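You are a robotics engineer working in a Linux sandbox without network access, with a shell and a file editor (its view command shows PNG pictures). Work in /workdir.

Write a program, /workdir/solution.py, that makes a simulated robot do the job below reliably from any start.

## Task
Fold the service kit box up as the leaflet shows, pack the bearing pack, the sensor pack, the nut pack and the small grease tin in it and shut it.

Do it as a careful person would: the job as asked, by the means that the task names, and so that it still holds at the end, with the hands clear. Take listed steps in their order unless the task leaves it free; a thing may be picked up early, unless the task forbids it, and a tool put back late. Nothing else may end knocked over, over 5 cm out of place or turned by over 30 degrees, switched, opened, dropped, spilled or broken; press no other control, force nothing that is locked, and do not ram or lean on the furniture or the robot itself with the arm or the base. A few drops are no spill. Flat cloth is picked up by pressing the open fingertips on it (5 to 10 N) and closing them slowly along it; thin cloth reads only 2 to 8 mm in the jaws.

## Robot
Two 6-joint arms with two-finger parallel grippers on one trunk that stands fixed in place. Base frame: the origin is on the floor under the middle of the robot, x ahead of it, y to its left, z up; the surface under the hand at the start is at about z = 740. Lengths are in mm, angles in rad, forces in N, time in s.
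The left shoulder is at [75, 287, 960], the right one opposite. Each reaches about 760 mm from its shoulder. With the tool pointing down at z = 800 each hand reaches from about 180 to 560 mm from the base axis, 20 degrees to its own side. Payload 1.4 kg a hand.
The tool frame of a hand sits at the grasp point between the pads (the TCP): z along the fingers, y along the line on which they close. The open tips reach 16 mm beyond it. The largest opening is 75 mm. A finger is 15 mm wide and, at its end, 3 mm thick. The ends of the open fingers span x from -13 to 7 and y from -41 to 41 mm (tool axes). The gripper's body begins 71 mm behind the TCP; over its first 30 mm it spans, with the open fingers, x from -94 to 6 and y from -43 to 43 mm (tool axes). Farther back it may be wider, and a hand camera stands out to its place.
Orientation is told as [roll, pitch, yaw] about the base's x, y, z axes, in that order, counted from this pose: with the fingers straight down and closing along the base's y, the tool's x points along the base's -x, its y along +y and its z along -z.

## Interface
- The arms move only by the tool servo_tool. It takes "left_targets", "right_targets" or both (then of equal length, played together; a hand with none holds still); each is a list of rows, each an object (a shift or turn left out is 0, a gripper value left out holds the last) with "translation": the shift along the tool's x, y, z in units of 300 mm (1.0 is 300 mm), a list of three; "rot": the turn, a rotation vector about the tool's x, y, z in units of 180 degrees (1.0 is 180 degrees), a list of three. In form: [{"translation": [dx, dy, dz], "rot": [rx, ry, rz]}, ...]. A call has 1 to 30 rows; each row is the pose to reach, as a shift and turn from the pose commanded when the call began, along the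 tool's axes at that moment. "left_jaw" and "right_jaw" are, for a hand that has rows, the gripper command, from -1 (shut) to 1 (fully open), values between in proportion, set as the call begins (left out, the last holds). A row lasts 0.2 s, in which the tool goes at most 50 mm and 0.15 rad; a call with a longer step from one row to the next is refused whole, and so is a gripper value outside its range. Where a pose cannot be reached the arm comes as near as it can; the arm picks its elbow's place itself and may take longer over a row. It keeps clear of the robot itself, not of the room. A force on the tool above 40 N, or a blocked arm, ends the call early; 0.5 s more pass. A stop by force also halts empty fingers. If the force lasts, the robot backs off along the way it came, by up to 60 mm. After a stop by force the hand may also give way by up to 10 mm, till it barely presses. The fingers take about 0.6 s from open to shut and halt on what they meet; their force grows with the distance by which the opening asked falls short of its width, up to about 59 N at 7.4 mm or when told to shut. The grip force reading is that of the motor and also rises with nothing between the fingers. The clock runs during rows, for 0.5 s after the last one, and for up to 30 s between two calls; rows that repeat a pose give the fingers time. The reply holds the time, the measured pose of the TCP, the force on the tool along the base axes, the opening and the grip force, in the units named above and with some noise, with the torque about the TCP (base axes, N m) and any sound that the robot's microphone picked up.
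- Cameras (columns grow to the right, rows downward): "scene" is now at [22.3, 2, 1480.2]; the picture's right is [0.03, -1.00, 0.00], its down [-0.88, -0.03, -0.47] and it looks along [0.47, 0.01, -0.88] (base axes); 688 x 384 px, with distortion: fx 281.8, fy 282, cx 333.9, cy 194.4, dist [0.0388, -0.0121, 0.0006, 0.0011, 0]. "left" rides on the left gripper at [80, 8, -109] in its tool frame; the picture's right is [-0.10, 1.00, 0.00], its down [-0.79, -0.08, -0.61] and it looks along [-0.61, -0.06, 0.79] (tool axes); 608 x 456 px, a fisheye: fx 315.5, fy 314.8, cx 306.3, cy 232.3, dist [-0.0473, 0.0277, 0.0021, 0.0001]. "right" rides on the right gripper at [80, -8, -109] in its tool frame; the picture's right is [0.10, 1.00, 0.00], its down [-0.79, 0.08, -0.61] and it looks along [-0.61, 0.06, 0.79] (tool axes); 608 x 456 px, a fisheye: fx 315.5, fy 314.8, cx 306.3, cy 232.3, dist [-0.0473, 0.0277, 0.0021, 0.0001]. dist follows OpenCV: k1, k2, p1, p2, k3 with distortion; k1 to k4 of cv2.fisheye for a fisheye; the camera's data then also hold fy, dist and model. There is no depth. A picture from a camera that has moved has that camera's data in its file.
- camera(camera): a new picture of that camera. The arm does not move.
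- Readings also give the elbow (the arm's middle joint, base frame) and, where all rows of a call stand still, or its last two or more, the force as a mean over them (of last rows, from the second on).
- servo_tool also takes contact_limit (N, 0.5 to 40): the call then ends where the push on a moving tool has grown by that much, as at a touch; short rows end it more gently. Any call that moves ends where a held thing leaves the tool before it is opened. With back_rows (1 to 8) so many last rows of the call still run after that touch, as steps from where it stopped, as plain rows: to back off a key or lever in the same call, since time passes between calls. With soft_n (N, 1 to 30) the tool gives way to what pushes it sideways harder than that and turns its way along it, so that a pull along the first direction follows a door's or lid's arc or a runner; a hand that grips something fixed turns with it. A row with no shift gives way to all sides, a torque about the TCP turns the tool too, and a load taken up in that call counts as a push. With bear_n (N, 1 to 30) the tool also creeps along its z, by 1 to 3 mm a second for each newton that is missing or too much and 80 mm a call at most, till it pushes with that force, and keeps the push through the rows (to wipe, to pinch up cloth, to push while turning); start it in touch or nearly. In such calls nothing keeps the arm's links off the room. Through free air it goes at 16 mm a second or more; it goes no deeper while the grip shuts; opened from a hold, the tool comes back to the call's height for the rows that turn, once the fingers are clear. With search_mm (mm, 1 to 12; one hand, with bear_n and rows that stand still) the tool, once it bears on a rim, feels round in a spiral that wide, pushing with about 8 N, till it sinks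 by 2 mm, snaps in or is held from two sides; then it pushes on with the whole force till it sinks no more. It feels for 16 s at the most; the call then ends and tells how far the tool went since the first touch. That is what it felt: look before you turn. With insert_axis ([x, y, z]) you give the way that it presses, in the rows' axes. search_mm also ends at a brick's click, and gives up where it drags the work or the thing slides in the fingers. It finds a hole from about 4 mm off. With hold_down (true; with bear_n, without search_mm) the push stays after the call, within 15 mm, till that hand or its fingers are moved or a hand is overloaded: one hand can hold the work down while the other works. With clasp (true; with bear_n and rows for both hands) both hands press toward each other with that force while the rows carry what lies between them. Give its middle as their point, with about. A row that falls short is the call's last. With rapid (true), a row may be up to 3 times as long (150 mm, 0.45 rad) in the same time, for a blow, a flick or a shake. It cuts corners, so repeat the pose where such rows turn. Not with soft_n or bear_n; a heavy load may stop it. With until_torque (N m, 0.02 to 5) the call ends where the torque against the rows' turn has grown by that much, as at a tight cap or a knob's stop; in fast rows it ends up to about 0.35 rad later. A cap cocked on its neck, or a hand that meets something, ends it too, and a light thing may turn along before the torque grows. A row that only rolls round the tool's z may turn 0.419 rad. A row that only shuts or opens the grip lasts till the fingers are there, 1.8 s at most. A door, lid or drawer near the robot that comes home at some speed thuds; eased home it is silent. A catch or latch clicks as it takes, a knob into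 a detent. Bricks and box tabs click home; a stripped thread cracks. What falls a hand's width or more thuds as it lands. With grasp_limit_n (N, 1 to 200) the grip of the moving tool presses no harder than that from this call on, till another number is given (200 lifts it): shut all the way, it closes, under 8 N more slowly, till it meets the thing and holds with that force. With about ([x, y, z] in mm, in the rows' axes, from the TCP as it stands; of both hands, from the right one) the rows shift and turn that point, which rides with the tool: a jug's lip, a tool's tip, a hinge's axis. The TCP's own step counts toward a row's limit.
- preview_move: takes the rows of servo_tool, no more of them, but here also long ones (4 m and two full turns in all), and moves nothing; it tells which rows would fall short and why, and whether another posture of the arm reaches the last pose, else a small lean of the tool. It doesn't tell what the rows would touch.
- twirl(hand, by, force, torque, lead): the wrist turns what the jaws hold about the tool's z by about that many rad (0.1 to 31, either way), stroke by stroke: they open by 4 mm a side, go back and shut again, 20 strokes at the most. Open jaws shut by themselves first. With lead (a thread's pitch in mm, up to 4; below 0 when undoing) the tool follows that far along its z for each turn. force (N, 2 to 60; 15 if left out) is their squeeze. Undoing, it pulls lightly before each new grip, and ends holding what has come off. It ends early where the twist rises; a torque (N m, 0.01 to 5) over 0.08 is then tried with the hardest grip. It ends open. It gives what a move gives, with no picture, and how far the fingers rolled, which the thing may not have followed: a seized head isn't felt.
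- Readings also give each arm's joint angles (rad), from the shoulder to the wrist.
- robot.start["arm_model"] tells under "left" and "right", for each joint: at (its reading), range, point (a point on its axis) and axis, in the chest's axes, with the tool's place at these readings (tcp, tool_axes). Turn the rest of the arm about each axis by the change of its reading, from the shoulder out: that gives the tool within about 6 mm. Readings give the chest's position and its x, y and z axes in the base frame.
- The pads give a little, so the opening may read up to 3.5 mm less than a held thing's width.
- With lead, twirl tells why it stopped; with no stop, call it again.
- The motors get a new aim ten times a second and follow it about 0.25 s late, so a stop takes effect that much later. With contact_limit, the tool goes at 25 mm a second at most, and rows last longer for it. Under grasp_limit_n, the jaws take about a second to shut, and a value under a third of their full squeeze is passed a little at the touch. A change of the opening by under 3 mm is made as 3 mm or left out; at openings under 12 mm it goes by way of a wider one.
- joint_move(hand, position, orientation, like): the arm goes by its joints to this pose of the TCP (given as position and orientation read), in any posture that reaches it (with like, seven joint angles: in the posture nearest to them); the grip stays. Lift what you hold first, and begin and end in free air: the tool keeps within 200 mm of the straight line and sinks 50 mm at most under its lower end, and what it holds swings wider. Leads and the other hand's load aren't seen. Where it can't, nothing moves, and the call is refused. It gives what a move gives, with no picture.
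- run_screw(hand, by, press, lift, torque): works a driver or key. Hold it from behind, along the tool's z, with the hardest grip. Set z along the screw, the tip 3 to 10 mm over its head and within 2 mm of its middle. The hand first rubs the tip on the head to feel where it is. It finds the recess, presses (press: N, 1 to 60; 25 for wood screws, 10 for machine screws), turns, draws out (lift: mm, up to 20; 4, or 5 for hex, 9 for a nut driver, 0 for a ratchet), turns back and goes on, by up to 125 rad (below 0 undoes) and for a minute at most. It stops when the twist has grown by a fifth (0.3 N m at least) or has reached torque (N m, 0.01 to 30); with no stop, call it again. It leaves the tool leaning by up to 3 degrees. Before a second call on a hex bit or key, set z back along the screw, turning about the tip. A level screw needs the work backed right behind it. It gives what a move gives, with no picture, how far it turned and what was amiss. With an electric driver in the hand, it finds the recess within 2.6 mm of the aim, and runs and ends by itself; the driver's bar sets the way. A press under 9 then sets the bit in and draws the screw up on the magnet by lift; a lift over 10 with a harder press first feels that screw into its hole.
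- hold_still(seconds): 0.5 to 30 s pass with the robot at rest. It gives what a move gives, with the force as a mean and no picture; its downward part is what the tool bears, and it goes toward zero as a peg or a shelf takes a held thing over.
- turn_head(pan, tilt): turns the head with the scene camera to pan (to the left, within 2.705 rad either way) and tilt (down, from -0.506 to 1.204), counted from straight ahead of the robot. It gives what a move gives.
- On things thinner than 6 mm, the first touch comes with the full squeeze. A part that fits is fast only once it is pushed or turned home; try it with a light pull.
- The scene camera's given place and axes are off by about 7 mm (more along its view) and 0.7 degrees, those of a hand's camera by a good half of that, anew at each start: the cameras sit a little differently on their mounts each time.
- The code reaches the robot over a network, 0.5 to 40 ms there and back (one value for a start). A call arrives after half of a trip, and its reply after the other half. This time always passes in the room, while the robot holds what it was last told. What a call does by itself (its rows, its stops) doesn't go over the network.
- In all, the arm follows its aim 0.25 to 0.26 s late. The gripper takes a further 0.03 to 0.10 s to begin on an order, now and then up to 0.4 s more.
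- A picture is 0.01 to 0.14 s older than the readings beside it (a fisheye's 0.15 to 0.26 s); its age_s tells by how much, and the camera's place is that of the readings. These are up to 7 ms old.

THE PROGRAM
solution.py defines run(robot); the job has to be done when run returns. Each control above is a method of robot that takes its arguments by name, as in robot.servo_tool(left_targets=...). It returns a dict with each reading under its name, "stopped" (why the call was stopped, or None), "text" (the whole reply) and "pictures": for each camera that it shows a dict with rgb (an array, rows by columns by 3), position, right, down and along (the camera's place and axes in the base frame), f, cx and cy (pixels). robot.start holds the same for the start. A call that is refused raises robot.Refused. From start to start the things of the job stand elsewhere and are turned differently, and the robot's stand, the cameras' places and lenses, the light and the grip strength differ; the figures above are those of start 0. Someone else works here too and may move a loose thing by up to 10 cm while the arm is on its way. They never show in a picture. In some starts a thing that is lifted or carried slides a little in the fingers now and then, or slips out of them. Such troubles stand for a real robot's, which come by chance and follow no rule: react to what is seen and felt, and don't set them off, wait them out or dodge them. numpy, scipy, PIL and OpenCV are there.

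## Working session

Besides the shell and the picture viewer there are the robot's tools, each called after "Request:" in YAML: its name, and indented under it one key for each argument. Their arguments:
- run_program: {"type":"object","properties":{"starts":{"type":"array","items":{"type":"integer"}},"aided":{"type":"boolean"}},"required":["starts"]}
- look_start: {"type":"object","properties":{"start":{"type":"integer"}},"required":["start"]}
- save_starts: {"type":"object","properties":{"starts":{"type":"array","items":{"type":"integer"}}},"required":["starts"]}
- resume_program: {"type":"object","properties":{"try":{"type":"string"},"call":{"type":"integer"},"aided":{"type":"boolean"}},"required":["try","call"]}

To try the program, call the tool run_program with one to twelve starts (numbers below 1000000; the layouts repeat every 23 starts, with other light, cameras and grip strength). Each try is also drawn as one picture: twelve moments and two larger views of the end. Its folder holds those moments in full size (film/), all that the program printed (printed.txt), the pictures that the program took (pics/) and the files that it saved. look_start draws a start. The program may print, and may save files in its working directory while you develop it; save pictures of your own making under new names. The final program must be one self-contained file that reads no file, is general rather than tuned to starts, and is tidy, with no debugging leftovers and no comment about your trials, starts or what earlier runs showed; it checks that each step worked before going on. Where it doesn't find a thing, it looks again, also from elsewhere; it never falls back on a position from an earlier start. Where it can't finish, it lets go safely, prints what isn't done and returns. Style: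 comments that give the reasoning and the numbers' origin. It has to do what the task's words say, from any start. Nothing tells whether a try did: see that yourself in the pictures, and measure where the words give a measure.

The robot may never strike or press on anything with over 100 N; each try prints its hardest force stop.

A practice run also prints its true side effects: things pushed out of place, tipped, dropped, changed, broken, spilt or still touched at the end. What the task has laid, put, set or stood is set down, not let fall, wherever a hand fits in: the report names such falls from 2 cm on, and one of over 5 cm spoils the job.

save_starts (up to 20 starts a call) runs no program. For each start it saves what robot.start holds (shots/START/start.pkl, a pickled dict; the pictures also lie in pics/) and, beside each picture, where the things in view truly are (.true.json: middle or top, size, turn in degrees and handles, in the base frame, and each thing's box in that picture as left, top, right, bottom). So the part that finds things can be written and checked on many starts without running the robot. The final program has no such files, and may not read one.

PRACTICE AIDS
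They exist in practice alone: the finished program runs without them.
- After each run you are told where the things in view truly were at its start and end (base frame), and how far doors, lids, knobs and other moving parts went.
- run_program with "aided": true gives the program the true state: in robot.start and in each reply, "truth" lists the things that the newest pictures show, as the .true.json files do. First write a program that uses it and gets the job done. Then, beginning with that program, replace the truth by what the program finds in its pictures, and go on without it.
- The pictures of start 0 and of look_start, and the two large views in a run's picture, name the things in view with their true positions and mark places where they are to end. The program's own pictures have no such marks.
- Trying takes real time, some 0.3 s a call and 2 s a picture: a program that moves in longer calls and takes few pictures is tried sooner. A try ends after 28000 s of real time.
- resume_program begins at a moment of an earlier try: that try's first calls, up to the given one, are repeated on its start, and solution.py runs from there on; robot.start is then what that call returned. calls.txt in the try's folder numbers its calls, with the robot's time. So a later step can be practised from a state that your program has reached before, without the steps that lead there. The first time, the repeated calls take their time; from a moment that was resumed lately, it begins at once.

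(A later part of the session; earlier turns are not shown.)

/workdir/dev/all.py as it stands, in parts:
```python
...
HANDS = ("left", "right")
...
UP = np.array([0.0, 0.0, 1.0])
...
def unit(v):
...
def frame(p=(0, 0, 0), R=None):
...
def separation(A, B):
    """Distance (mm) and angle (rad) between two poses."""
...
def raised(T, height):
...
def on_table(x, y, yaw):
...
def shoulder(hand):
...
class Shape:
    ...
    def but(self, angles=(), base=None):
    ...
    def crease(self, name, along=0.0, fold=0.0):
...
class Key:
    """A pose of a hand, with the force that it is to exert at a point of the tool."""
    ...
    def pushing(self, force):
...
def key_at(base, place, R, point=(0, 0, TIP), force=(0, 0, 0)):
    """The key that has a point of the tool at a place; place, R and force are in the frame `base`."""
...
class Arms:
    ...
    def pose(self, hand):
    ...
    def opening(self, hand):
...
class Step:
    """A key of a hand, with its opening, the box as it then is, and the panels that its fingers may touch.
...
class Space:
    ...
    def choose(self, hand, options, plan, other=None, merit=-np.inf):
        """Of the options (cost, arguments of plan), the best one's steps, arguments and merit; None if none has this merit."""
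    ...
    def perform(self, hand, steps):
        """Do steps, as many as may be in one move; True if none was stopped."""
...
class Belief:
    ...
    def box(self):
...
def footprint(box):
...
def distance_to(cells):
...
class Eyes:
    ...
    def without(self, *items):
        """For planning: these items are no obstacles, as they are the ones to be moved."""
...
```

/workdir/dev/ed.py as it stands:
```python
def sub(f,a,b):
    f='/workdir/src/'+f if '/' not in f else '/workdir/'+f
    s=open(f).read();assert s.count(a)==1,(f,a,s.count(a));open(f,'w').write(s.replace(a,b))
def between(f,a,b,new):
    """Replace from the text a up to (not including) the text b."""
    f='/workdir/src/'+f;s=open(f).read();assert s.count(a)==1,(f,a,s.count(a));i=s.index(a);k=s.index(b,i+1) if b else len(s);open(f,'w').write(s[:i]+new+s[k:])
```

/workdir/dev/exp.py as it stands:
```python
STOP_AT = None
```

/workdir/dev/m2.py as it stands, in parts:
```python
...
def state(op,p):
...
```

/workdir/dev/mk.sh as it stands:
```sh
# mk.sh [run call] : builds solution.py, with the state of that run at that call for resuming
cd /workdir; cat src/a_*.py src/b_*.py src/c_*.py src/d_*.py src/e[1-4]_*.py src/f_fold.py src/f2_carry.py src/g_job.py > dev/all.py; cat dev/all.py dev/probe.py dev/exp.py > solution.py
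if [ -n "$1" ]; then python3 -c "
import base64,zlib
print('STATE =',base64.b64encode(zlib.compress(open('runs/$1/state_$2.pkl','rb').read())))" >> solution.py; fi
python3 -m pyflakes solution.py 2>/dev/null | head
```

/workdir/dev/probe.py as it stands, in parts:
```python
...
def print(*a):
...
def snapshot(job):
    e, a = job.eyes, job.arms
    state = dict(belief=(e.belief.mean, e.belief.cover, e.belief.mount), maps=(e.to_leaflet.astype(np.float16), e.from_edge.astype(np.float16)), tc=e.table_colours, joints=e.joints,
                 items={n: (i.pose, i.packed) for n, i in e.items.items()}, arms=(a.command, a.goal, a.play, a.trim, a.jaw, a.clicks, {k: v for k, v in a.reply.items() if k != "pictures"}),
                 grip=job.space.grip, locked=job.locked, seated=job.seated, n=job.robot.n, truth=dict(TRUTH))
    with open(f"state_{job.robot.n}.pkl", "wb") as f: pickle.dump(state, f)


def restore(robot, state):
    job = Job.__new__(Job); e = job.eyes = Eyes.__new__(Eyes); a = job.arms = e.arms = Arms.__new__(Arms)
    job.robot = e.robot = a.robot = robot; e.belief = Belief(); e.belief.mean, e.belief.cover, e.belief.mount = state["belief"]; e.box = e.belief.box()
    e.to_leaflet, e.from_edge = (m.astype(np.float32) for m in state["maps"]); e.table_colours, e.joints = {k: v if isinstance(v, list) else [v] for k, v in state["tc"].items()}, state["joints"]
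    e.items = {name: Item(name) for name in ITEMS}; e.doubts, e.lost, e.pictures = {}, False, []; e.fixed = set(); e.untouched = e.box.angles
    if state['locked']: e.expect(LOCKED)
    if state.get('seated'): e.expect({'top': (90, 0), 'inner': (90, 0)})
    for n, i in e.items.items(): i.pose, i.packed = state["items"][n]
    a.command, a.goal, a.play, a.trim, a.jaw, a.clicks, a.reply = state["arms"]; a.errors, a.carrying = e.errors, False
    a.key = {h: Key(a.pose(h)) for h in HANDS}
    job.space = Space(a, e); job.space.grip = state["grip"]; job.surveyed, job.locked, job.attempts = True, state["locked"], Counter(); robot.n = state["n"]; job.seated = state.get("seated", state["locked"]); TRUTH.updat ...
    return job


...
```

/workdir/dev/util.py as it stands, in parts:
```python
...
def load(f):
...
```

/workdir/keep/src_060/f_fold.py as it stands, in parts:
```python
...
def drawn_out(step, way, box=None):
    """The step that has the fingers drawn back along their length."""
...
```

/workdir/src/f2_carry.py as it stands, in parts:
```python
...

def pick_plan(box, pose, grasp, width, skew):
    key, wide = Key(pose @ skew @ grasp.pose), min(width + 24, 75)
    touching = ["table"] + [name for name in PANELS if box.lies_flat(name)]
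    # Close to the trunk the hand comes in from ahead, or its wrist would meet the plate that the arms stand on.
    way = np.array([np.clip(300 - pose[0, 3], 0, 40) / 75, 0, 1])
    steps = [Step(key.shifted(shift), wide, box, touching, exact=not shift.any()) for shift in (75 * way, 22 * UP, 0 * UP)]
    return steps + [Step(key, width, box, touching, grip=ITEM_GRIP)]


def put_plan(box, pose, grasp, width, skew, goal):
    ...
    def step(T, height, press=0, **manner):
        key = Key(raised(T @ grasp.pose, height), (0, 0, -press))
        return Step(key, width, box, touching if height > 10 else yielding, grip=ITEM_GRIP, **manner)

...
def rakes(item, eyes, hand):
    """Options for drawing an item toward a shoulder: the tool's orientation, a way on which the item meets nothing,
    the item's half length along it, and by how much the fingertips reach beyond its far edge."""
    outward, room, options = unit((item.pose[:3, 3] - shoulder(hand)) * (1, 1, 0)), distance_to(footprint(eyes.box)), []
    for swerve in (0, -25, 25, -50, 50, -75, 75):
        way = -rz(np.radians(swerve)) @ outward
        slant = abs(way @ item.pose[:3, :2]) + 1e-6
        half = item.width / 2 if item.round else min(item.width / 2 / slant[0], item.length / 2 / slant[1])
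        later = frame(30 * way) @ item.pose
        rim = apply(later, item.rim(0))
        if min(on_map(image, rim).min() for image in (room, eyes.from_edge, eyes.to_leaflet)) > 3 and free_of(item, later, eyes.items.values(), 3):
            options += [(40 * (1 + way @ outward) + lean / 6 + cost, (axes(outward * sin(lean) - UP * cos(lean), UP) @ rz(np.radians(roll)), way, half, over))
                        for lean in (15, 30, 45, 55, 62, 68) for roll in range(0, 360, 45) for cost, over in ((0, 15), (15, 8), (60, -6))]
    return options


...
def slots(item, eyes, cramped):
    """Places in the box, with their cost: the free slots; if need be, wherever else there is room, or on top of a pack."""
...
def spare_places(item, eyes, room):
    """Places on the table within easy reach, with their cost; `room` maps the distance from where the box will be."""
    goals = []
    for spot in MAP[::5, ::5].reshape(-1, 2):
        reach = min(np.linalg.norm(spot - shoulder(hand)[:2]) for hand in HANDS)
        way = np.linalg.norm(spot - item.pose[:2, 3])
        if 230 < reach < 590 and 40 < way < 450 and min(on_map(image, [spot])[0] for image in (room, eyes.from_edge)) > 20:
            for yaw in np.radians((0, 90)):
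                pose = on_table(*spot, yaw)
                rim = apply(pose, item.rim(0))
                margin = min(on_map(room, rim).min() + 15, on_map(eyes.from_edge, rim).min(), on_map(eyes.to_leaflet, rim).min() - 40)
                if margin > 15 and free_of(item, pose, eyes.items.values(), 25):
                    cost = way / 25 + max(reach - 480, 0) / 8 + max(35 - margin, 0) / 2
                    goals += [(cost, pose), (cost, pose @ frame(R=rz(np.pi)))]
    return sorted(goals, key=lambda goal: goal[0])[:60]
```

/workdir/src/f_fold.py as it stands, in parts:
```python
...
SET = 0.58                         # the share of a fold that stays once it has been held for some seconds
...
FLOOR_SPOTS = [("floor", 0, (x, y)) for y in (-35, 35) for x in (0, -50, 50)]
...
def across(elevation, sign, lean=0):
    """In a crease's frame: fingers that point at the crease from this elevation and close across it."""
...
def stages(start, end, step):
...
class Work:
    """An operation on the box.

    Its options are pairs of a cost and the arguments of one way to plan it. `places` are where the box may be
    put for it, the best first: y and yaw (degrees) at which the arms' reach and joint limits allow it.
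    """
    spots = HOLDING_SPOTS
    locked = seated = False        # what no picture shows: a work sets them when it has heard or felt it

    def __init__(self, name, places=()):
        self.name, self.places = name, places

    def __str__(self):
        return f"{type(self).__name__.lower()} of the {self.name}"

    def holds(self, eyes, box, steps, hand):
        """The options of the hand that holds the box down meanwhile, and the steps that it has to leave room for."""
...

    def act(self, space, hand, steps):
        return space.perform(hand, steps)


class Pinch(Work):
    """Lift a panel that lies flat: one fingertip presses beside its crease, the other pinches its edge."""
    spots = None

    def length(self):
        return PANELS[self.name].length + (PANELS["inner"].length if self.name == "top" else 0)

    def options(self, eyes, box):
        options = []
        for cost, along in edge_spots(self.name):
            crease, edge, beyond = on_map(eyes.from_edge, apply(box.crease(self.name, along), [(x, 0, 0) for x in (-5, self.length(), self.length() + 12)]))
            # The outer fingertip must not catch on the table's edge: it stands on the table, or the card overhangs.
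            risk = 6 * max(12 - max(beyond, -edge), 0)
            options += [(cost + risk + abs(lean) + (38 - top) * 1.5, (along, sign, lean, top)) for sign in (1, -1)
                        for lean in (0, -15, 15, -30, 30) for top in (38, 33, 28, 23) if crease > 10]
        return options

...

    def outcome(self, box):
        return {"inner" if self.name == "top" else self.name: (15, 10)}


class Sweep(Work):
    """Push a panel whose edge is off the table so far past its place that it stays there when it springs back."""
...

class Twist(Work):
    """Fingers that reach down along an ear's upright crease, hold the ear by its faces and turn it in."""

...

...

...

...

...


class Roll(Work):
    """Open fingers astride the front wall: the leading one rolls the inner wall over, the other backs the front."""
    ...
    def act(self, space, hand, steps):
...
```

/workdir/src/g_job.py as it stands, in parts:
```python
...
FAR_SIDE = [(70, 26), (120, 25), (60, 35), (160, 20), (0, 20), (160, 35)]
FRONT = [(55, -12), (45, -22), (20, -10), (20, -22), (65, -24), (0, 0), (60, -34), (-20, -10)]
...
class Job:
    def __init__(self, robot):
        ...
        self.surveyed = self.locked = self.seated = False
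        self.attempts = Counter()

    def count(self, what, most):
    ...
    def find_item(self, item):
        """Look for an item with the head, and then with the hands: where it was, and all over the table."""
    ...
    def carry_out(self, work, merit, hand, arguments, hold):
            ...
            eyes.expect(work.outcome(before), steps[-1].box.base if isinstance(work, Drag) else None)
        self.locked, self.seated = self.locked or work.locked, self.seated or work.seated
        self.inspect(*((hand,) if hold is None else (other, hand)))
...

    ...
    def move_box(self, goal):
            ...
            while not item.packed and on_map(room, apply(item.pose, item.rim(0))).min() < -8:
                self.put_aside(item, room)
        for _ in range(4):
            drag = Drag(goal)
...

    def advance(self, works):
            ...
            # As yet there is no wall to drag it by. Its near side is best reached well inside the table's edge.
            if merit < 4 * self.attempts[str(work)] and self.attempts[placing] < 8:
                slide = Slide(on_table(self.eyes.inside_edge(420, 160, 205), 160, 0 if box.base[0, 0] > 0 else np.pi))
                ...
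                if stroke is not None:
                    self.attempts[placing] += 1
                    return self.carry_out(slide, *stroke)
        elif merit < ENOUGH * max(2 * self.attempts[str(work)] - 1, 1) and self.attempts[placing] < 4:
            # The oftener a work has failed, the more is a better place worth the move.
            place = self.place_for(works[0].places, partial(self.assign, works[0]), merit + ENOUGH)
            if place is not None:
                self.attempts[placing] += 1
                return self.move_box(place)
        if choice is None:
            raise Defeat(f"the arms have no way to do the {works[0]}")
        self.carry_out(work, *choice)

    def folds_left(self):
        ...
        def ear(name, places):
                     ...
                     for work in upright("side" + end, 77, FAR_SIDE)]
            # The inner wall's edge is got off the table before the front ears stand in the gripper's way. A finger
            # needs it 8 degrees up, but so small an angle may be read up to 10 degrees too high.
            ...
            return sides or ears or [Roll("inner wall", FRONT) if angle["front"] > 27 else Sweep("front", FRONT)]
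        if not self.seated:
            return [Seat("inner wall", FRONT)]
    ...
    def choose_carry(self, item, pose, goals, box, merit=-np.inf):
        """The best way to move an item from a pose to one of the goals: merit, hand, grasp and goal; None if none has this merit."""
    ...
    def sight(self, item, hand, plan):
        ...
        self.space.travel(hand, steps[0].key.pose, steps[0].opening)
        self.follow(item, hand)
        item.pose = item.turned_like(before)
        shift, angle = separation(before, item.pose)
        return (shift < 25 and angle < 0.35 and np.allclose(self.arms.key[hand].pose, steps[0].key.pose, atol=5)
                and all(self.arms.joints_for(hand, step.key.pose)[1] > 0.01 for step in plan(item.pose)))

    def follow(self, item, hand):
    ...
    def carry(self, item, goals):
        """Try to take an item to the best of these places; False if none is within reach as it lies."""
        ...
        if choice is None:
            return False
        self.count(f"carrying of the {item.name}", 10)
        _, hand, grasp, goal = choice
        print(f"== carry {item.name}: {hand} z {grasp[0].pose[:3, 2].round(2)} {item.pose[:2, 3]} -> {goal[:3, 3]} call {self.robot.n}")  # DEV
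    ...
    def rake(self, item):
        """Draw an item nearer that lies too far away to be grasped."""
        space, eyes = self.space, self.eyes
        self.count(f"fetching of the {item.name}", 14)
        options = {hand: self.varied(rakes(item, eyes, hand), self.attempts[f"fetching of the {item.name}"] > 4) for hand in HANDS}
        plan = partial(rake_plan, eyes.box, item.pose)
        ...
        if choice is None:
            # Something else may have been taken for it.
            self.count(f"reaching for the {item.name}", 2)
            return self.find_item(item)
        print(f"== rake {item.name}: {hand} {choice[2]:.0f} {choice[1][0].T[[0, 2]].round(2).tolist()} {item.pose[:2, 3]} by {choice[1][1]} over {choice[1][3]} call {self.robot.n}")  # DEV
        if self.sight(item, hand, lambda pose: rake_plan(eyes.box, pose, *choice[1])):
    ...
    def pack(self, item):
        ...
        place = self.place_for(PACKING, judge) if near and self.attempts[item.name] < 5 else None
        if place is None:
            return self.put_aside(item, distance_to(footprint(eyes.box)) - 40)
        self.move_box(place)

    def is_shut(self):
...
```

```bash
cd /workdir/dev && cat > _e.py <<'E'
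from ed import *
sub('f_fold.py','''    locked = seated = False        # what no picture shows: a work sets them when it has heard or felt it
''','''    locked, seated, gain = False, False, 0          # what no picture shows: a work sets them when it has heard or felt it
''')
sub('f_fold.py','''the other pinches its edge."""
    spots = None

''','''the other pinches its edge."""
    spots = None
    IDLE = 21                      # each degree that the hand tilts beyond this adds one to the fold that stays

    def __init__(self, name, places, risen=0):
        super().__init__(name, places)
        self.tops = [(abs(risen + top - 38) * 1.5, top) for top in (38, 33, 28, 23) if risen + top - self.IDLE < 27]

''')
sub('f_fold.py','''            options += [(cost + risk + abs(lean) + (38 - top) * 1.5, (along, sign, lean, top)) for sign in (1, -1)
                        for lean in (0, -15, 15, -30, 30) for top in (38, 33, 28, 23) if crease > 10]''','''            options += [(cost + risk + abs(lean) + extra, (along, sign, lean, top)) for sign in (1, -1)
                        for lean in (0, -15, 15, -30, 30) for extra, top in self.tops if crease > 10]''')
sub('f_fold.py','''    def outcome(self, box):
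        return {"inner" if self.name == "top" else self.name: (15, 10)}
''','''    def act(self, space, hand, steps):
        if not space.perform(hand, steps[:-3]):
            return False
        if self.name == "top" and abs(space.arms.opening(hand) - self.length()) < 14:
            self.gain = np.degrees(separation(steps[0].key.pose, steps[-1].key.pose)[1]) - 4.5 - self.IDLE
        return space.perform(hand, steps[-3:])

    def outcome(self, box):
        return {"inner": (15, 14)} if self.name == "top" else {self.name: (15, 10)}
''')
sub('f_fold.py','''class Twist(Work):''','''class Hoist(Work):
    """An inner wall that is bent far would only fold on under a push: fingers hold it by its faces and lead the front wall up."""
    spots = FLOOR_SPOTS

    def options(self, eyes, box):
        return [((115 - top + abs(lean)) / 3 + abs(along) / 10, (top, along, sign, lean))
                for top in (115, 100) for along in (0, -40, 40) for sign in (1, -1) for lean in (0, -15, 15, -30, 30)]

    def plan(self, box, top, along, sign, lean):
        start = box.angles["front"]

        def step(angle, opening, pull=0, **manner):
            shape = box.but({"front": angle, "inner": min(box.angles["inner"], top - angle - box.angles["top"])})
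            key = key_at(shape.crease("inner", along, shape.angles["inner"]), (24, 0, 0), across(0, sign, lean))
            return Step(key.pushing(pull * shape.crease("top")[:3, 2]), opening, shape, ["inner"], speed=25, **manner)

        steps = [step(start, 30, exact=True), step(start, 3, grip=45)] + [step(angle, 3, 3, grip=45) for angle in stages(start, 90, 15)[1:]]
        steps[-1].exact, steps[-1].hold = True, 10
        steps += [step(SET * 90, 3, grip=45), step(SET * 90, 30)]
        return [drawn_out(steps[0], 50)] + steps + [drawn_out(steps[-1], 50)]

    def outcome(self, box):
        return {"front": (42, 15), "inner": (40, 15)}


class Twist(Work):''')
between('g_job.py','''            # The inner wall's edge is got off''','''        if not self.seated:''','''            # The inner wall's edge is got off the table before the front ears stand in the gripper's way. A finger needs
            # it 8 degrees up, and from 30 on it buckles. So small an angle may be read 10 degrees too high, or 4 too low.
            seen = angle["front"] + angle["top"] + angle["inner"]
            risen, least = np.clip(self.risen, seen - 10, seen + 4), 8 if max(angle["front ear+"], angle["front ear-"]) > 30 else 15
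            edge = [Pinch("top", FAR_SIDE, risen)] * int(risen < least)
            ears = ear("back ear+", FAR_SIDE) + (edge or ear("front ear-", FAR_SIDE) + ear("front ear+", FRONT)) + ear("back ear-", FRONT)
            raising = Hoist if seen > (42 if self.attempts[str(Sweep("front"))] == 0 else 33) else Sweep
            return sides or ears or [Roll("inner wall", FRONT) if angle["front"] > 27 else raising("front", FRONT)]
''')
sub('g_job.py','''        self.attempts = Counter()
''','''        self.risen = 0                   # degrees of the inner wall's first fold, reckoned from the pinches that held
        self.attempts = Counter()
''')
sub('g_job.py','''self.locked, self.seated = self.locked or work.locked, self.seated or work.seated''','''self.locked, self.seated, self.risen = self.locked or work.locked, self.seated or work.seated, self.risen + work.gain''')
sub('g_job.py','''and self.attempts[placing] < 8:''','''and self.attempts["slide of the box"] < 10:''')
sub('g_job.py','''                    self.attempts[placing] += 1
                    return self.carry_out(slide, *stroke)''','''                    return self.carry_out(slide, *stroke)''')
sub('g_job.py','''and self.attempts[placing] < 4:''','''and self.attempts[placing] < (4 if choice else 8):''')
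sub('g_job.py','''                self.put_aside(item, room)
''','''                if not self.put_aside(item, room):
                    break          # the room is generous, and with the box elsewhere the item may be easier to reach
''')
sub('g_job.py','''        """Draw an item nearer that lies too far away to be grasped."""
        space, eyes = self.space, self.eyes
        self.count(f"fetching of the {item.name}", 14)
''','''        """Try to draw an item along that cannot be grasped where it lies; False if it is out of reach even so."""
        space, eyes = self.space, self.eyes
''')
sub('g_job.py','''            # Something else may have been taken for it.
            self.count(f"reaching for the {item.name}", 2)
            return self.find_item(item)
''','''            return False
        self.count(f"fetching of the {item.name}", 14)
''')
sub('g_job.py','''            self.follow(item, hand)

    def put_aside(self, item, room):
        if not self.carry(item, spare_places(item, self.eyes, room)):
            self.rake(item)
''','''            self.follow(item, hand)
        return True

    def put_aside(self, item, room):
        return self.carry(item, spare_places(item, self.eyes, room)) or self.rake(item)
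''')
sub('g_job.py','''        if place is None:
            return self.put_aside(item, distance_to(footprint(eyes.box)) - 40)
        self.move_box(place)
''','''        if place is not None:
            self.move_box(place)
        elif not self.put_aside(item, distance_to(footprint(eyes.box)) - 40):
            # Something else may have been taken for it.
            self.count(f"reaching for the {item.name}", 3)
            self.find_item(item)
''')
sub('f2_carry.py','''def pick_plan(''','''def way_up(pose):
    """Close to the trunk the hand comes and goes slanting ahead, or its wrist would meet the plate that the arms stand on."""
    return np.array([np.clip(300 - pose[0, 3], 0, 40) / 75, 0, 1])


def pick_plan(''')
sub('f2_carry.py','''    # Close to the trunk the hand comes in from ahead, or its wrist would meet the plate that the arms stand on.
    way = np.array([np.clip(300 - pose[0, 3], 0, 40) / 75, 0, 1])
''','')
sub('f2_carry.py','(75 * way, 22 * UP','(75 * way_up(pose), 22 * UP')
sub('f2_carry.py','Key(raised(T @ grasp.pose, height), (0, 0, -press))','Key(frame(height * way_up(T)) @ T @ grasp.pose, (0, 0, -press))')
between('f2_carry.py','''    """Options for drawing an item toward''','''    for swerve in''','''    """Options for drawing an item toward a shoulder, or away from the trunk: the tool's orientation, a way on which
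    the item meets nothing, its half length along that, and by how much the fingertips reach beyond its far edge."""
    outward = unit((item.pose[:3, 3] - shoulder(hand)) * (1, 1, 0) if item.pose[0, 3] > 290 else (-1, 0, 0))
    room, options = distance_to(footprint(eyes.box)), []
''')
sub('dev/probe.py','seated=job.seated,','seated=job.seated, risen=job.risen,')
sub('dev/probe.py','robot.n = state["n"];','robot.n = state["n"]; job.risen = state.get("risen", 17 * (e.box.angles["inner"] > 12));')
E
python3 _e.py; cd ..; sh dev/mk.sh; cd dev; export OMP_NUM_THREADS=1 OPENBLAS_NUM_THREADS=1; cat > _t.py <<'E'
from why import *
j=load('114_start100',161);e=j.eyes;it=e.items['small grease tin']
room=distance_to(footprint(e.box))-40
c=j.choose_carry(it,it.pose,spare_places(it,e,room),e.box);print('aside',c and (c[0],c[1],c[3][:2,3]))
def rk(it):
    o={h:rakes(it,e,h) for h in HANDS};p=partial(rake_plan,e.box,it.pose)
    with e.without(it): return [(lambda c:c and (round(c[2]),c[1][1].round(1).tolist(),c[1][3]))(j.space.choose(h,o[h],p)) for h in HANDS]
print('rake',rk(it))
k=load('114_start101',int(re.findall(r'-- carry call (\d+)',open('../runs/114_start101/log.txt').read())[-1]))
for place in ((405,30,10),(405,50,-12),(405,-40,-10)):
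  e.box=k.eyes.box.but(base=on_table(*place[:2],np.radians(place[2])))
  for n in e.items: e.items[n].pose=None
  for name,p in (('small grease tin',(238,94,0)),('small grease tin',(230,88,0)),('sensor pack',(235,88,0)),('sensor pack',(235,88,1.57)),('sensor pack',(235,-150,0)),('sensor pack',(235,-150,1.57)),('sensor pack',(235,-280,0)),('sensor pack',(235,-280,1.57))):
    it=e.items[name];it.pose=on_table(*p)
    c=j.choose_carry(it,it.pose,slots(it,e,False),e.box);print(place,name[:6],p,c and (round(c[0]),c[1]),'' if c else rk(it));it.pose=None
E
python3 _t.py
```

```text
aside (np.float64(22.44956048223286), 'left', array([280.,  80.]))
rake [(27, [1.0, 0.0, 0.0], 15), (-21, [0.3, 1.0, 0.0], 15)]
(405, 30, 10) small  (238, 94, 0) (-7, 'right') 
(405, 30, 10) small  (230, 88, 0) None [(-6, [0.3, 1.0, 0.0], 15), None]
(405, 30, 10) sensor (235, 88, 0) None [(-5, [0.3, 1.0, 0.0], 15), None]
(405, 30, 10) sensor (235, 88, 1.57) None [(-1, [0.3, 1.0, 0.0], 15), (-82, [0.3, 1.0, 0.0], -6)]
(405, 30, 10) sensor (235, -150, 0) None [None, (21, [1.0, 0.0, 0.0], 15)]
(405, 30, 10) sensor (235, -150, 1.57) None [None, (7, [0.6, -0.8, 0.0], 15)]
(405, 30, 10) sensor (235, -280, 0) None [None, None]
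(405, 30, 10) sensor (235, -280, 1.57) None [None, (14, [0.6, 0.8, 0.0], 15)]
(405, 50, -12) small  (238, 94, 0) (-7, 'right') 
(405, 50, -12) small  (230, 88, 0) None [(-6, [0.3, 1.0, 0.0], 15), None]
(405, 50, -12) sensor (235, 88, 0) None [(-5, [0.3, 1.0, 0.0], 15), None]
(405, 50, -12) sensor (235, 88, 1.57) None [(-1, [0.3, 1.0, 0.0], 15), (-34, [0.3, 1.0, 0.0], 8)]
(405, 50, -12) sensor (235, -150, 0) None [None, (21, [1.0, 0.0, 0.0], 15)]
(405, 50, -12) sensor (235, -150, 1.57) None [None, (15, [0.6, 0.8, 0.0], 15)]
(405, 50, -12) sensor (235, -280, 0) None [None, None]
(405, 50, -12) sensor (235, -280, 1.57) None [None, (14, [0.6, 0.8, 0.0], 15)]
(405, -40, -10) small  (238, 94, 0) None [(2, [0.9, -0.4, 0.0], 15), (-25, [0.3, 1.0, 0.0], 15)]
(405, -40, -10) small  (230, 88, 0) None [(-6, [0.3, 1.0, 0.0], 15), None]
(405, -40, -10) sensor (235, 88, 0) None [(-1, [0.9, -0.4, 0.0], 15), None]
(405, -40, -10) sensor (235, 88, 1.57) None [(-1, [0.3, 1.0, 0.0], 15), (-34, [0.3, 1.0, 0.0], 8)]
(405, -40, -10) sensor (235, -150, 0) None [None, (21, [1.0, 0.0, 0.0], 15)]
(405, -40, -10) sensor (235, -150, 1.57) None [None, (7, [0.6, 0.8, 0.0], 15)]
(405, -40, -10) sensor (235, -280, 0) None [None, None]
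(405, -40, -10) sensor (235, -280, 1.57) None [None, (14, [0.6, 0.8, 0.0], 15)]
```

```bash
cd /workdir/dev && cat > _e.py <<'E'
from ed import *
sub('f2_carry.py','max(reach - 480, 0) / 8 + max(35 - margin, 0) / 2','max(reach - 480, 0) / 8 + max(300 - spot[0], 0) / 4 + max(35 - margin, 0) / 2')
E
python3 _e.py; cd ..; echo 'STOP_AT = "seat"' > dev/exp.py; sh dev/mk.sh 114_start111 362
```

```text
(no output)
```

Request:
resume_program:
  try: "114_start111"
  call: 362
  aided: true

```text
start 111: the program ran to its end; ended at 947 s after 64 calls; force stops 0; side effects: none; picture: runs/115_start111/film.png
truly, at the start (base frame, mm): service kit box middle [447.0, 259.0, 741.0], turned 3.0 degrees; bearing pack middle [364.0, -80.0, 749.0], turned 26.0 degrees; service kit box inside top [447.0, 261.0, 743.0], turned 3.0 degrees; sensor pack middle [301.0, 28.0, 749.0], turned 9.0 degrees; nut pack middle [527.0, -42.0, 749.0], turned -133.0 degrees; small grease tin middle [389.0, -230.0, 749.0], turned 67.0 degrees; service kit box left side middle [330.0, 253.0, 741.0], turned to 0.0 degrees (shut 90.0, open 0.0); service kit box left back ear middle [325.0, 355.0, 741.0], turned to 0.0 degrees (shut 90.0, open 0.0); service kit box left front ear middle [335.0, 151.0, 741.0], turned to -0.0 degrees (shut 90.0, open 0.0); service kit box back wall middle [442.0, 361.0, 741.0], turned to -0.0 degrees (shut 90.0, open 0.0); service kit box front wall middle [452.0, 157.0, 741.0], turned to -0.0 degrees (shut 90.0, open 0.0); service kit box wall top middle [453.0, 128.0, 741.0], turned to -0.0 degrees (shut 90.0, open 0.0); service kit box inner wall middle [454.0, 99.0, 741.0], turned to -0.0 degrees (shut 90.0, open 0.0); service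 kit box left lid wing middle [331.0, 456.0, 741.0], turned to 0.0 degrees (shut 90.0, open 0.0); service kit box lid middle [437.0, 458.0, 741.0], turned to 0.0 degrees (shut 90.0, open 0.0); service kit box right side middle [564.0, 264.0, 741.0], turned to 0.0 degrees (shut 90.0, open 0.0)
truly, at the end (base frame, mm): service kit box middle [403.0, 48.0, 741.0], turned -10.0 degrees; bearing pack middle [315.0, -224.0, 749.0], turned -1.0 degrees; service kit box inside top [404.0, 50.0, 743.0], turned -10.0 degrees; sensor pack middle [474.0, -303.0, 749.0], turned -90.0 degrees; nut pack middle [514.0, -225.0, 749.0], turned -180.0 degrees; small grease tin middle [389.0, -230.0, 749.0], turned 67.0 degrees; service kit box left front ear middle [329.0, -14.0, 768.0], turned to 89.6 degrees (shut 90.0, open 0.0); service kit box wall top middle [391.0, -25.0, 793.0], turned to 80.7 degrees (shut 90.0, open 0.0); service kit box inner wall middle [391.0, -21.0, 768.0], turned to 98.3 degrees (shut 90.0, open 0.0); service kit box front wall middle [390.0, -28.0, 767.0], turned to 89.5 degrees (shut 90.0, open 0.0); service kit box left back ear middle [354.0, 133.0, 768.0], turned to 86.9 degrees (shut 90.0, open 0.0); service kit box back wall middle [421.0, 149.0, 742.0], turned to 0.0 degrees (shut 90.0, open 0.0); service kit box left side middle [313.0, 64.0, 767.0], turned to 88.9 degrees (shut 90.0, open 0.0); service kit box lid middle [438.0, 244.0, 742.0], turned to -0.0 degrees (shut 90.0, open 0.0); service kit box left lid wing middle [334.0, 266.0, 742.0], turned to 0.1 degrees (shut 90.0, open 0.0); service kit box right back ear middle [480.0, 112.0, 768.0], turned to 82.5 degrees (shut 90.0, open 0.0)
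truly, parts that move: service kit box left side turns from 90 (shut) to 0 (open) degrees: 0 at the start, 0 to 146.6 on the way, 88.9 at the end; service kit box left back ear turns from 90 (shut) to 0 (open) degrees: 0 at the start, -24.5 to 149.5 on the way, 86.9 at the end; service kit box left front ear turns from 90 (shut) to 0 (open) degrees: -0 at the start, -24.2 to 149.5 on the way, 89.6 at the end; service kit box back wall turns from 90 (shut) to 0 (open) degrees: -0 at the start, -1.1 to 3 on the way, 0 at the end; service kit box front wall turns from 90 (shut) to 0 (open) degrees: -0 at the start, -0.1 to 90.5 on the way, 89.5 at the end; service kit box wall top turns from 90 (shut) to 0 (open) degrees: -0 at the start, -2.3 to 82.1 on the way, 80.7 at the end; service kit box inner wall turns from 90 (shut) to 0 (open) degrees: -0 at the start, -0 to 124.2 on the way, 98.3 at the end; service kit box left lid wing turns from 90 (shut) to 0 (open) degrees: 0 at the start, 0 to 0.1 on the way, 0.1 at the end
FAILED Defeat('stop here') 
end call 426 947s real 272s cpu 7s
```

```bash
cd /workdir && cut -c1-200 runs/115_start111/log.txt | head -50
```

```text
-- advance call 362 825s real 0s box [403.5  52.7 -11.3]
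== hoist of the front: right 26 [100, 40, -1, -15] (0, 35) call 362
held 872s call 383 f=86 i=17 fe+=89 | r [ 41.9 -72.6  84.2] want [ 40.  -72.4  82.9] F [ 2.6 -2.3  3.2] w 2.2 60.5
  #3 l 882s 104/105 d[-0.4 -1.7 -0.4] e[4 5 1] f=50?(49) i=41?(43)
  #4 r 882s 78/78 d[ 1.1  0.5 -0.4] e[3 5 1] f=50(49) i=41(43)
-- advance call 390 882s real 123s box [404.3  54.3 -11.1]
== roll of the inner wall: right 20 [40, -1] (0, 102) call 390
roll 911s call 407 f=90 t=12 i=115 fe+=90 fe-=90 | r [-40.1 -47.9  37.9] want [-40.  -41.4  54.7] F [0.7 1.9 6.1] w 49.0 2.5
roll 914s call 409 f=90 t=24 i=119 fe+=90 fe-=90 | r [-40.3 -50.7  26.4] want [-40.  -44.6  43.4] F [0.5 2.5 8.8] w 34.2 3.3
roll 919s call 412 f=90 t=41 i=124 fe+=90 fe-=90 | r [-40.7 -58.4  11. ] want [-40.  -50.7  33.6] F [-0.1  3.5  2.2] w 22.3 1.7
roll 922s call 414 f=90 t=58 i=120 fe+=90 fe-=90 | r [-41.7 -63.4   5.4] want [-40.  -58.7  25.9] F [-0.2 -0.1  4.1] w 10.1 5.6
roll 924s call 415 f=90 t=59 i=120 fe+=90 fe-=90 | r [-41.3 -68.5   9.8] want [-40.  -69.2  21.9] F [-1.5 -3.7  7.8] w 8.6 60.1
seat 25 932s call 418 f=90 t=77 i=103 fe+=90 fe-=90 | r [ 71.3 -74.   60.9] want [ 69.1 -73.2  54.1] F [-8.6 -4.3 27.7] w 9.7 11.7
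heard click, click
seat 29 934s call 419 f=90 t=81 i=99 fe+=90 fe-=90 | r [ 70.9 -74.4  59. ] want [ 69.1 -73.2  54.1] F [-7.  -4.  30.5] w 9.7 10.5
```

```bash
cd /workdir && echo 'STOP_AT = None' > dev/exp.py && sh dev/mk.sh && cp -r src keep/src_116
```

```text
(no output)
```

Request:
run_program:
  starts: [112,113,114,115,116,117,118,119,120,121,122,123]
  aided: true

```text
start 112: the program ran to its end; ended at 33 s after 15 calls; force stops 0; side effects: none; picture: runs/116_start112/film.png
truly, at the start (base frame, mm): service kit box middle [485.0, 268.0, 741.0], turned 32.0 degrees; bearing pack middle [404.0, -220.0, 749.0], turned 30.0 degrees; service kit box inside top [484.0, 270.0, 743.0], turned 32.0 degrees; sensor pack middle [617.0, -124.0, 749.0], turned 88.0 degrees; nut pack middle [374.0, 9.0, 749.0], turned 128.0 degrees; small grease tin middle [528.0, -126.0, 749.0], turned 60.0 degrees; service kit box left side middle [385.0, 206.0, 741.0], turned to 0.0 degrees (shut 90.0, open 0.0); service kit box left front ear middle [440.0, 119.0, 741.0], turned to -0.0 degrees (shut 90.0, open 0.0); service kit box left back ear middle [332.0, 293.0, 741.0], turned to 0.0 degrees (shut 90.0, open 0.0); service kit box front wall middle [539.0, 181.0, 741.0], turned to -0.0 degrees (shut 90.0, open 0.0); service kit box back wall middle [431.0, 355.0, 741.0], turned to -0.0 degrees (shut 90.0, open 0.0); service kit box wall top middle [554.0, 157.0, 741.0], turned to -0.0 degrees (shut 90.0, open 0.0); service kit box inner wall middle [569.0, 133.0, 741.0], turned to -0.0 degrees (shut 90.0, open 0.0); service kit box left lid wing middle [288.0, 384.0, 741.0], turned to 0.0 degrees (shut 90.0, open 0.0); service kit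 box lid middle [380.0, 437.0, 741.0], turned to -0.0 degrees (shut 90.0, open 0.0); service kit box right side middle [584.0, 330.0, 741.0], turned to -0.0 degrees (shut 90.0, open 0.0)
truly, at the end (base frame, mm): service kit box middle [485.0, 268.0, 741.0], turned 32.0 degrees; bearing pack middle [404.0, -220.0, 749.0], turned 30.0 degrees; service kit box inside top [484.0, 270.0, 743.0], turned 32.0 degrees; sensor pack middle [617.0, -124.0, 749.0], turned 88.0 degrees; nut pack middle [374.0, 9.0, 749.0], turned 128.0 degrees; small grease tin middle [528.0, -126.0, 749.0], turned 60.0 degrees; service kit box lid flap middle [331.0, 516.0, 741.0], turned to 0.0 degrees (shut 90.0, open 0.0); service kit box lid middle [380.0, 437.0, 741.0], turned to -0.0 degrees (shut 90.0, open 0.0); service kit box left lid wing middle [288.0, 384.0, 741.0], turned to 0.0 degrees (shut 90.0, open 0.0); service kit box right lid wing middle [468.0, 496.0, 741.0], turned to 0.0 degrees (shut 90.0, open 0.0); service kit box back wall middle [431.0, 355.0, 741.0], turned to -0.0 degrees (shut 90.0, open 0.0); service kit box left back ear middle [332.0, 293.0, 741.0], turned to 0.0 degrees (shut 90.0, open 0.0); service kit box right back ear middle [531.0, 416.0, 741.0], turned to 0.0 degrees (shut 90.0, open 0.0); service kit box left side middle [385.0, 206.0, 741.0], turned to 0.0 degrees (shut 90.0, open 0.0); service kit box right side middle [584.0, 330.0, 741.0], turned to -0.0 degrees (shut 90.0, open 0.0); service kit box front wall middle [539.0, 181.0, 741.0], turned to -0.0 degrees (shut 90.0, open 0.0)
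truly, parts that move: service kit box left side turns from 90 (shut) to 0 (open) degrees: 0 at the start, 0 to 0 on the way, 0 at the end; service kit box left front ear turns from 90 (shut) to 0 (open) degrees: -0 at the start, -0 to -0 on the way, -0 at the end; service kit box left back ear turns from 90 (shut) to 0 (open) degrees: 0 at the start, 0 to 0 on the way, 0 at the end; service kit box front wall turns from 90 (shut) to 0 (open) degrees: -0 at the start, -0 to -0 on the way, -0 at the end; service kit box back wall turns from 90 (shut) to 0 (open) degrees: -0 at the start, -0 to -0 on the way, -0 at the end; service kit box wall top turns from 90 (shut) to 0 (open) degrees: -0 at the start, -0 to -0 on the way, -0 at the end; service kit box inner wall turns from 90 (shut) to 0 (open) degrees: -0 at the start, -0 to -0 on the way, -0 at the end; service kit box left lid wing turns from 90 (shut) to 0 (open) degrees: 0 at the start, 0 to 0 on the way, 0 at the end
FAILED TypeError("Pinch.__init__() missing 1 required positional argument: 'places'") Traceback (most recent call last):
  File "solution.py", line 2754, in run
    job.run(); say("DONE")
    ~~~~~~~^^
  File "solution.py", line 2629, in run
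    if not self.next_step():
           ~~~~~~~~~~~~~~^^
  File "solution.py", line 2607, in next_step
    elif self.folds_left():
         ~~~~~~~~~~~~~~~^^
  File "solution.py", line 2463, in folds_left
    for work in upright("side" + end, 77, FAR_SIDE)]
                ~~~~~~~^^^^^^^^^^^^^^^^^^^^^^^^^^^^
  File "solution.py", line 2449, in upright
    if angle[name] < (17 if self.attempts[str(Pinch(name))] < 2 else 12):
                                              ~~~~~^^^^^^
TypeError: Pinch.__init__() missing 1 required positional argument: 'places'

end call 15 32s real 59s cpu 3s

start 113: the program ran to its end; ended at 32 s after 15 calls; force stops 0; side effects: none; picture: runs/116_start113/film.png
truly, at the start (base frame, mm): service kit box middle [475.0, 178.0, 741.0], turned 24.0 degrees; bearing pack middle [467.0, -138.0, 749.0], turned 98.0 degrees; service kit box inside top [474.0, 180.0, 743.0], turned 24.0 degrees; sensor pack middle [393.0, -57.0, 749.0], turned -172.0 degrees; nut pack middle [622.0, -143.0, 749.0], turned -45.0 degrees; small grease tin middle [400.0, -294.0, 749.0], turned -101.0 degrees; service kit box left side middle [368.0, 131.0, 741.0], turned to 0.0 degrees (shut 90.0, open 0.0); service kit box left front ear middle [410.0, 37.0, 741.0], turned to -0.0 degrees (shut 90.0, open 0.0); service kit box left back ear middle [327.0, 224.0, 741.0], turned to 0.0 degrees (shut 90.0, open 0.0); service kit box left lid wing middle [295.0, 320.0, 741.0], turned to 0.0 degrees (shut 90.0, open 0.0); service kit box inner wall middle [540.0, 33.0, 741.0], turned to -0.0 degrees (shut 90.0, open 0.0); service kit box back wall middle [433.0, 272.0, 741.0], turned to -0.0 degrees (shut 90.0, open 0.0); service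 kit box wall top middle [528.0, 59.0, 741.0], turned to -0.0 degrees (shut 90.0, open 0.0); service kit box front wall middle [517.0, 85.0, 741.0], turned to -0.0 degrees (shut 90.0, open 0.0); service kit box lid middle [394.0, 360.0, 741.0], turned to -0.0 degrees (shut 90.0, open 0.0); service kit box right side middle [582.0, 226.0, 741.0], turned to -0.0 degrees (shut 90.0, open 0.0)
truly, at the end (base frame, mm): service kit box middle [475.0, 178.0, 741.0], turned 24.0 degrees; bearing pack middle [467.0, -138.0, 749.0], turned 98.0 degrees; service kit box inside top [474.0, 180.0, 743.0], turned 24.0 degrees; sensor pack middle [393.0, -57.0, 749.0], turned -172.0 degrees; nut pack middle [622.0, -143.0, 749.0], turned -45.0 degrees; small grease tin middle [400.0, -294.0, 749.0], turned -101.0 degrees; service kit box lid flap middle [356.0, 445.0, 741.0], turned to 0.0 degrees (shut 90.0, open 0.0); service kit box lid middle [394.0, 360.0, 741.0], turned to -0.0 degrees (shut 90.0, open 0.0); service kit box left lid wing middle [295.0, 320.0, 741.0], turned to 0.0 degrees (shut 90.0, open 0.0); service kit box right lid wing middle [490.0, 407.0, 741.0], turned to 0.0 degrees (shut 90.0, open 0.0); service kit box back wall middle [433.0, 272.0, 741.0], turned to -0.0 degrees (shut 90.0, open 0.0); service kit box left back ear middle [327.0, 224.0, 741.0], turned to 0.0 degrees (shut 90.0, open 0.0); service kit box right back ear middle [540.0, 319.0, 741.0], turned to 0.0 degrees (shut 90.0, open 0.0); service kit box left side middle [368.0, 131.0, 741.0], turned to 0.0 degrees (shut 90.0, open 0.0); service kit box right side middle [582.0, 226.0, 741.0], turned to -0.0 degrees (shut 90.0, open 0.0)
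truly, parts that move: service kit box left side turns from 90 (shut) to 0 (open) degrees: 0 at the start, 0 to 0 on the way, 0 at the end; service kit box left front ear turns from 90 (shut) to 0 (open) degrees: -0 at the start, -0 to -0 on the way, -0 at the end; service kit box left back ear turns from 90 (shut) to 0 (open) degrees: 0 at the start, 0 to 0 on the way, 0 at the end; service kit box left lid wing turns from 90 (shut) to 0 (open) degrees: 0 at the start, 0 to 0 on the way, 0 at the end; service kit box inner wall turns from 90 (shut) to 0 (open) degrees: -0 at the start, -0 to -0 on the way, -0 at the end; service kit box back wall turns from 90 (shut) to 0 (open) degrees: -0 at the start, -0 to -0 on the way, -0 at the end; service kit box wall top turns from 90 (shut) to 0 (open) degrees: -0 at the start, -0 to -0 on the way, -0 at the end; service kit box front wall turns from 90 (shut) to 0 (open) degrees: -0 at the start, -0 to -0 on the way, -0 at the end
FAILED TypeError("Pinch.__init__() missing 1 required positional argument: 'places'") Traceback (most recent call last):
  File "solution.py", line 2754, in run
    job.run(); say("DONE")
    ~~~~~~~^^
  File "solution.py", line 2629, in run
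    if not self.next_step():
           ~~~~~~~~~~~~~~^^
  File "solution.py", line 2607, in next_step
    elif self.folds_left():
         ~~~~~~~~~~~~~~~^^
  File "solution.py", line 2463, in folds_left
    for work in upright("side" + end, 77, FAR_SIDE)]
                ~~~~~~~^^^^^^^^^^^^^^^^^^^^^^^^^^^^
  File "solution.py", line 2449, in upright
    if angle[name] < (17 if self.attempts[str(Pinch(name))] < 2 else 12):
                                              ~~~~~^^^^^^
TypeError: Pinch.__init__() missing 1 required positional argument: 'places'

end call 15 32s real 48s cpu 3s

start 114: the program ran to its end; ended at 41 s after 17 calls; force stops 0; side effects: none; picture: runs/116_start114/film.png
truly, at the start (base frame, mm): service kit box middle [494.0, 104.0, 741.0], turned 33.0 degrees; bearing pack middle [453.0, -120.0, 749.0], turned 98.0 degrees; service kit box inside top [493.0, 105.0, 743.0], turned 33.0 degrees; sensor pack middle [399.0, -337.0, 749.0], turned 35.0 degrees; nut pack middle [404.0, -210.0, 749.0], turned 90.0 degrees; small grease tin middle [276.0, -286.0, 749.0], turned -128.0 degrees; service kit box left back ear middle [341.0, 126.0, 741.0], turned to 0.0 degrees (shut 90.0, open 0.0); service kit box left side middle [396.0, 40.0, 741.0], turned to 0.0 degrees (shut 90.0, open 0.0); service kit box left lid wing middle [295.0, 216.0, 741.0], turned to 0.0 degrees (shut 90.0, open 0.0); service kit box left front ear middle [452.0, -46.0, 741.0], turned to -0.0 degrees (shut 90.0, open 0.0); service kit box back wall middle [438.0, 190.0, 741.0], turned to -0.0 degrees (shut 90.0, open 0.0); service kit box lid middle [386.0, 271.0, 741.0], turned to 0.0 degrees (shut 90.0, open 0.0); service kit box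 front wall middle [550.0, 18.0, 741.0], turned to -0.0 degrees (shut 90.0, open 0.0); service kit box wall top middle [566.0, -6.0, 741.0], turned to -0.0 degrees (shut 90.0, open 0.0); service kit box inner wall middle [581.0, -30.0, 741.0], turned to -0.0 degrees (shut 90.0, open 0.0); service kit box lid flap middle [335.0, 349.0, 741.0], turned to 0.0 degrees (shut 90.0, open 0.0)
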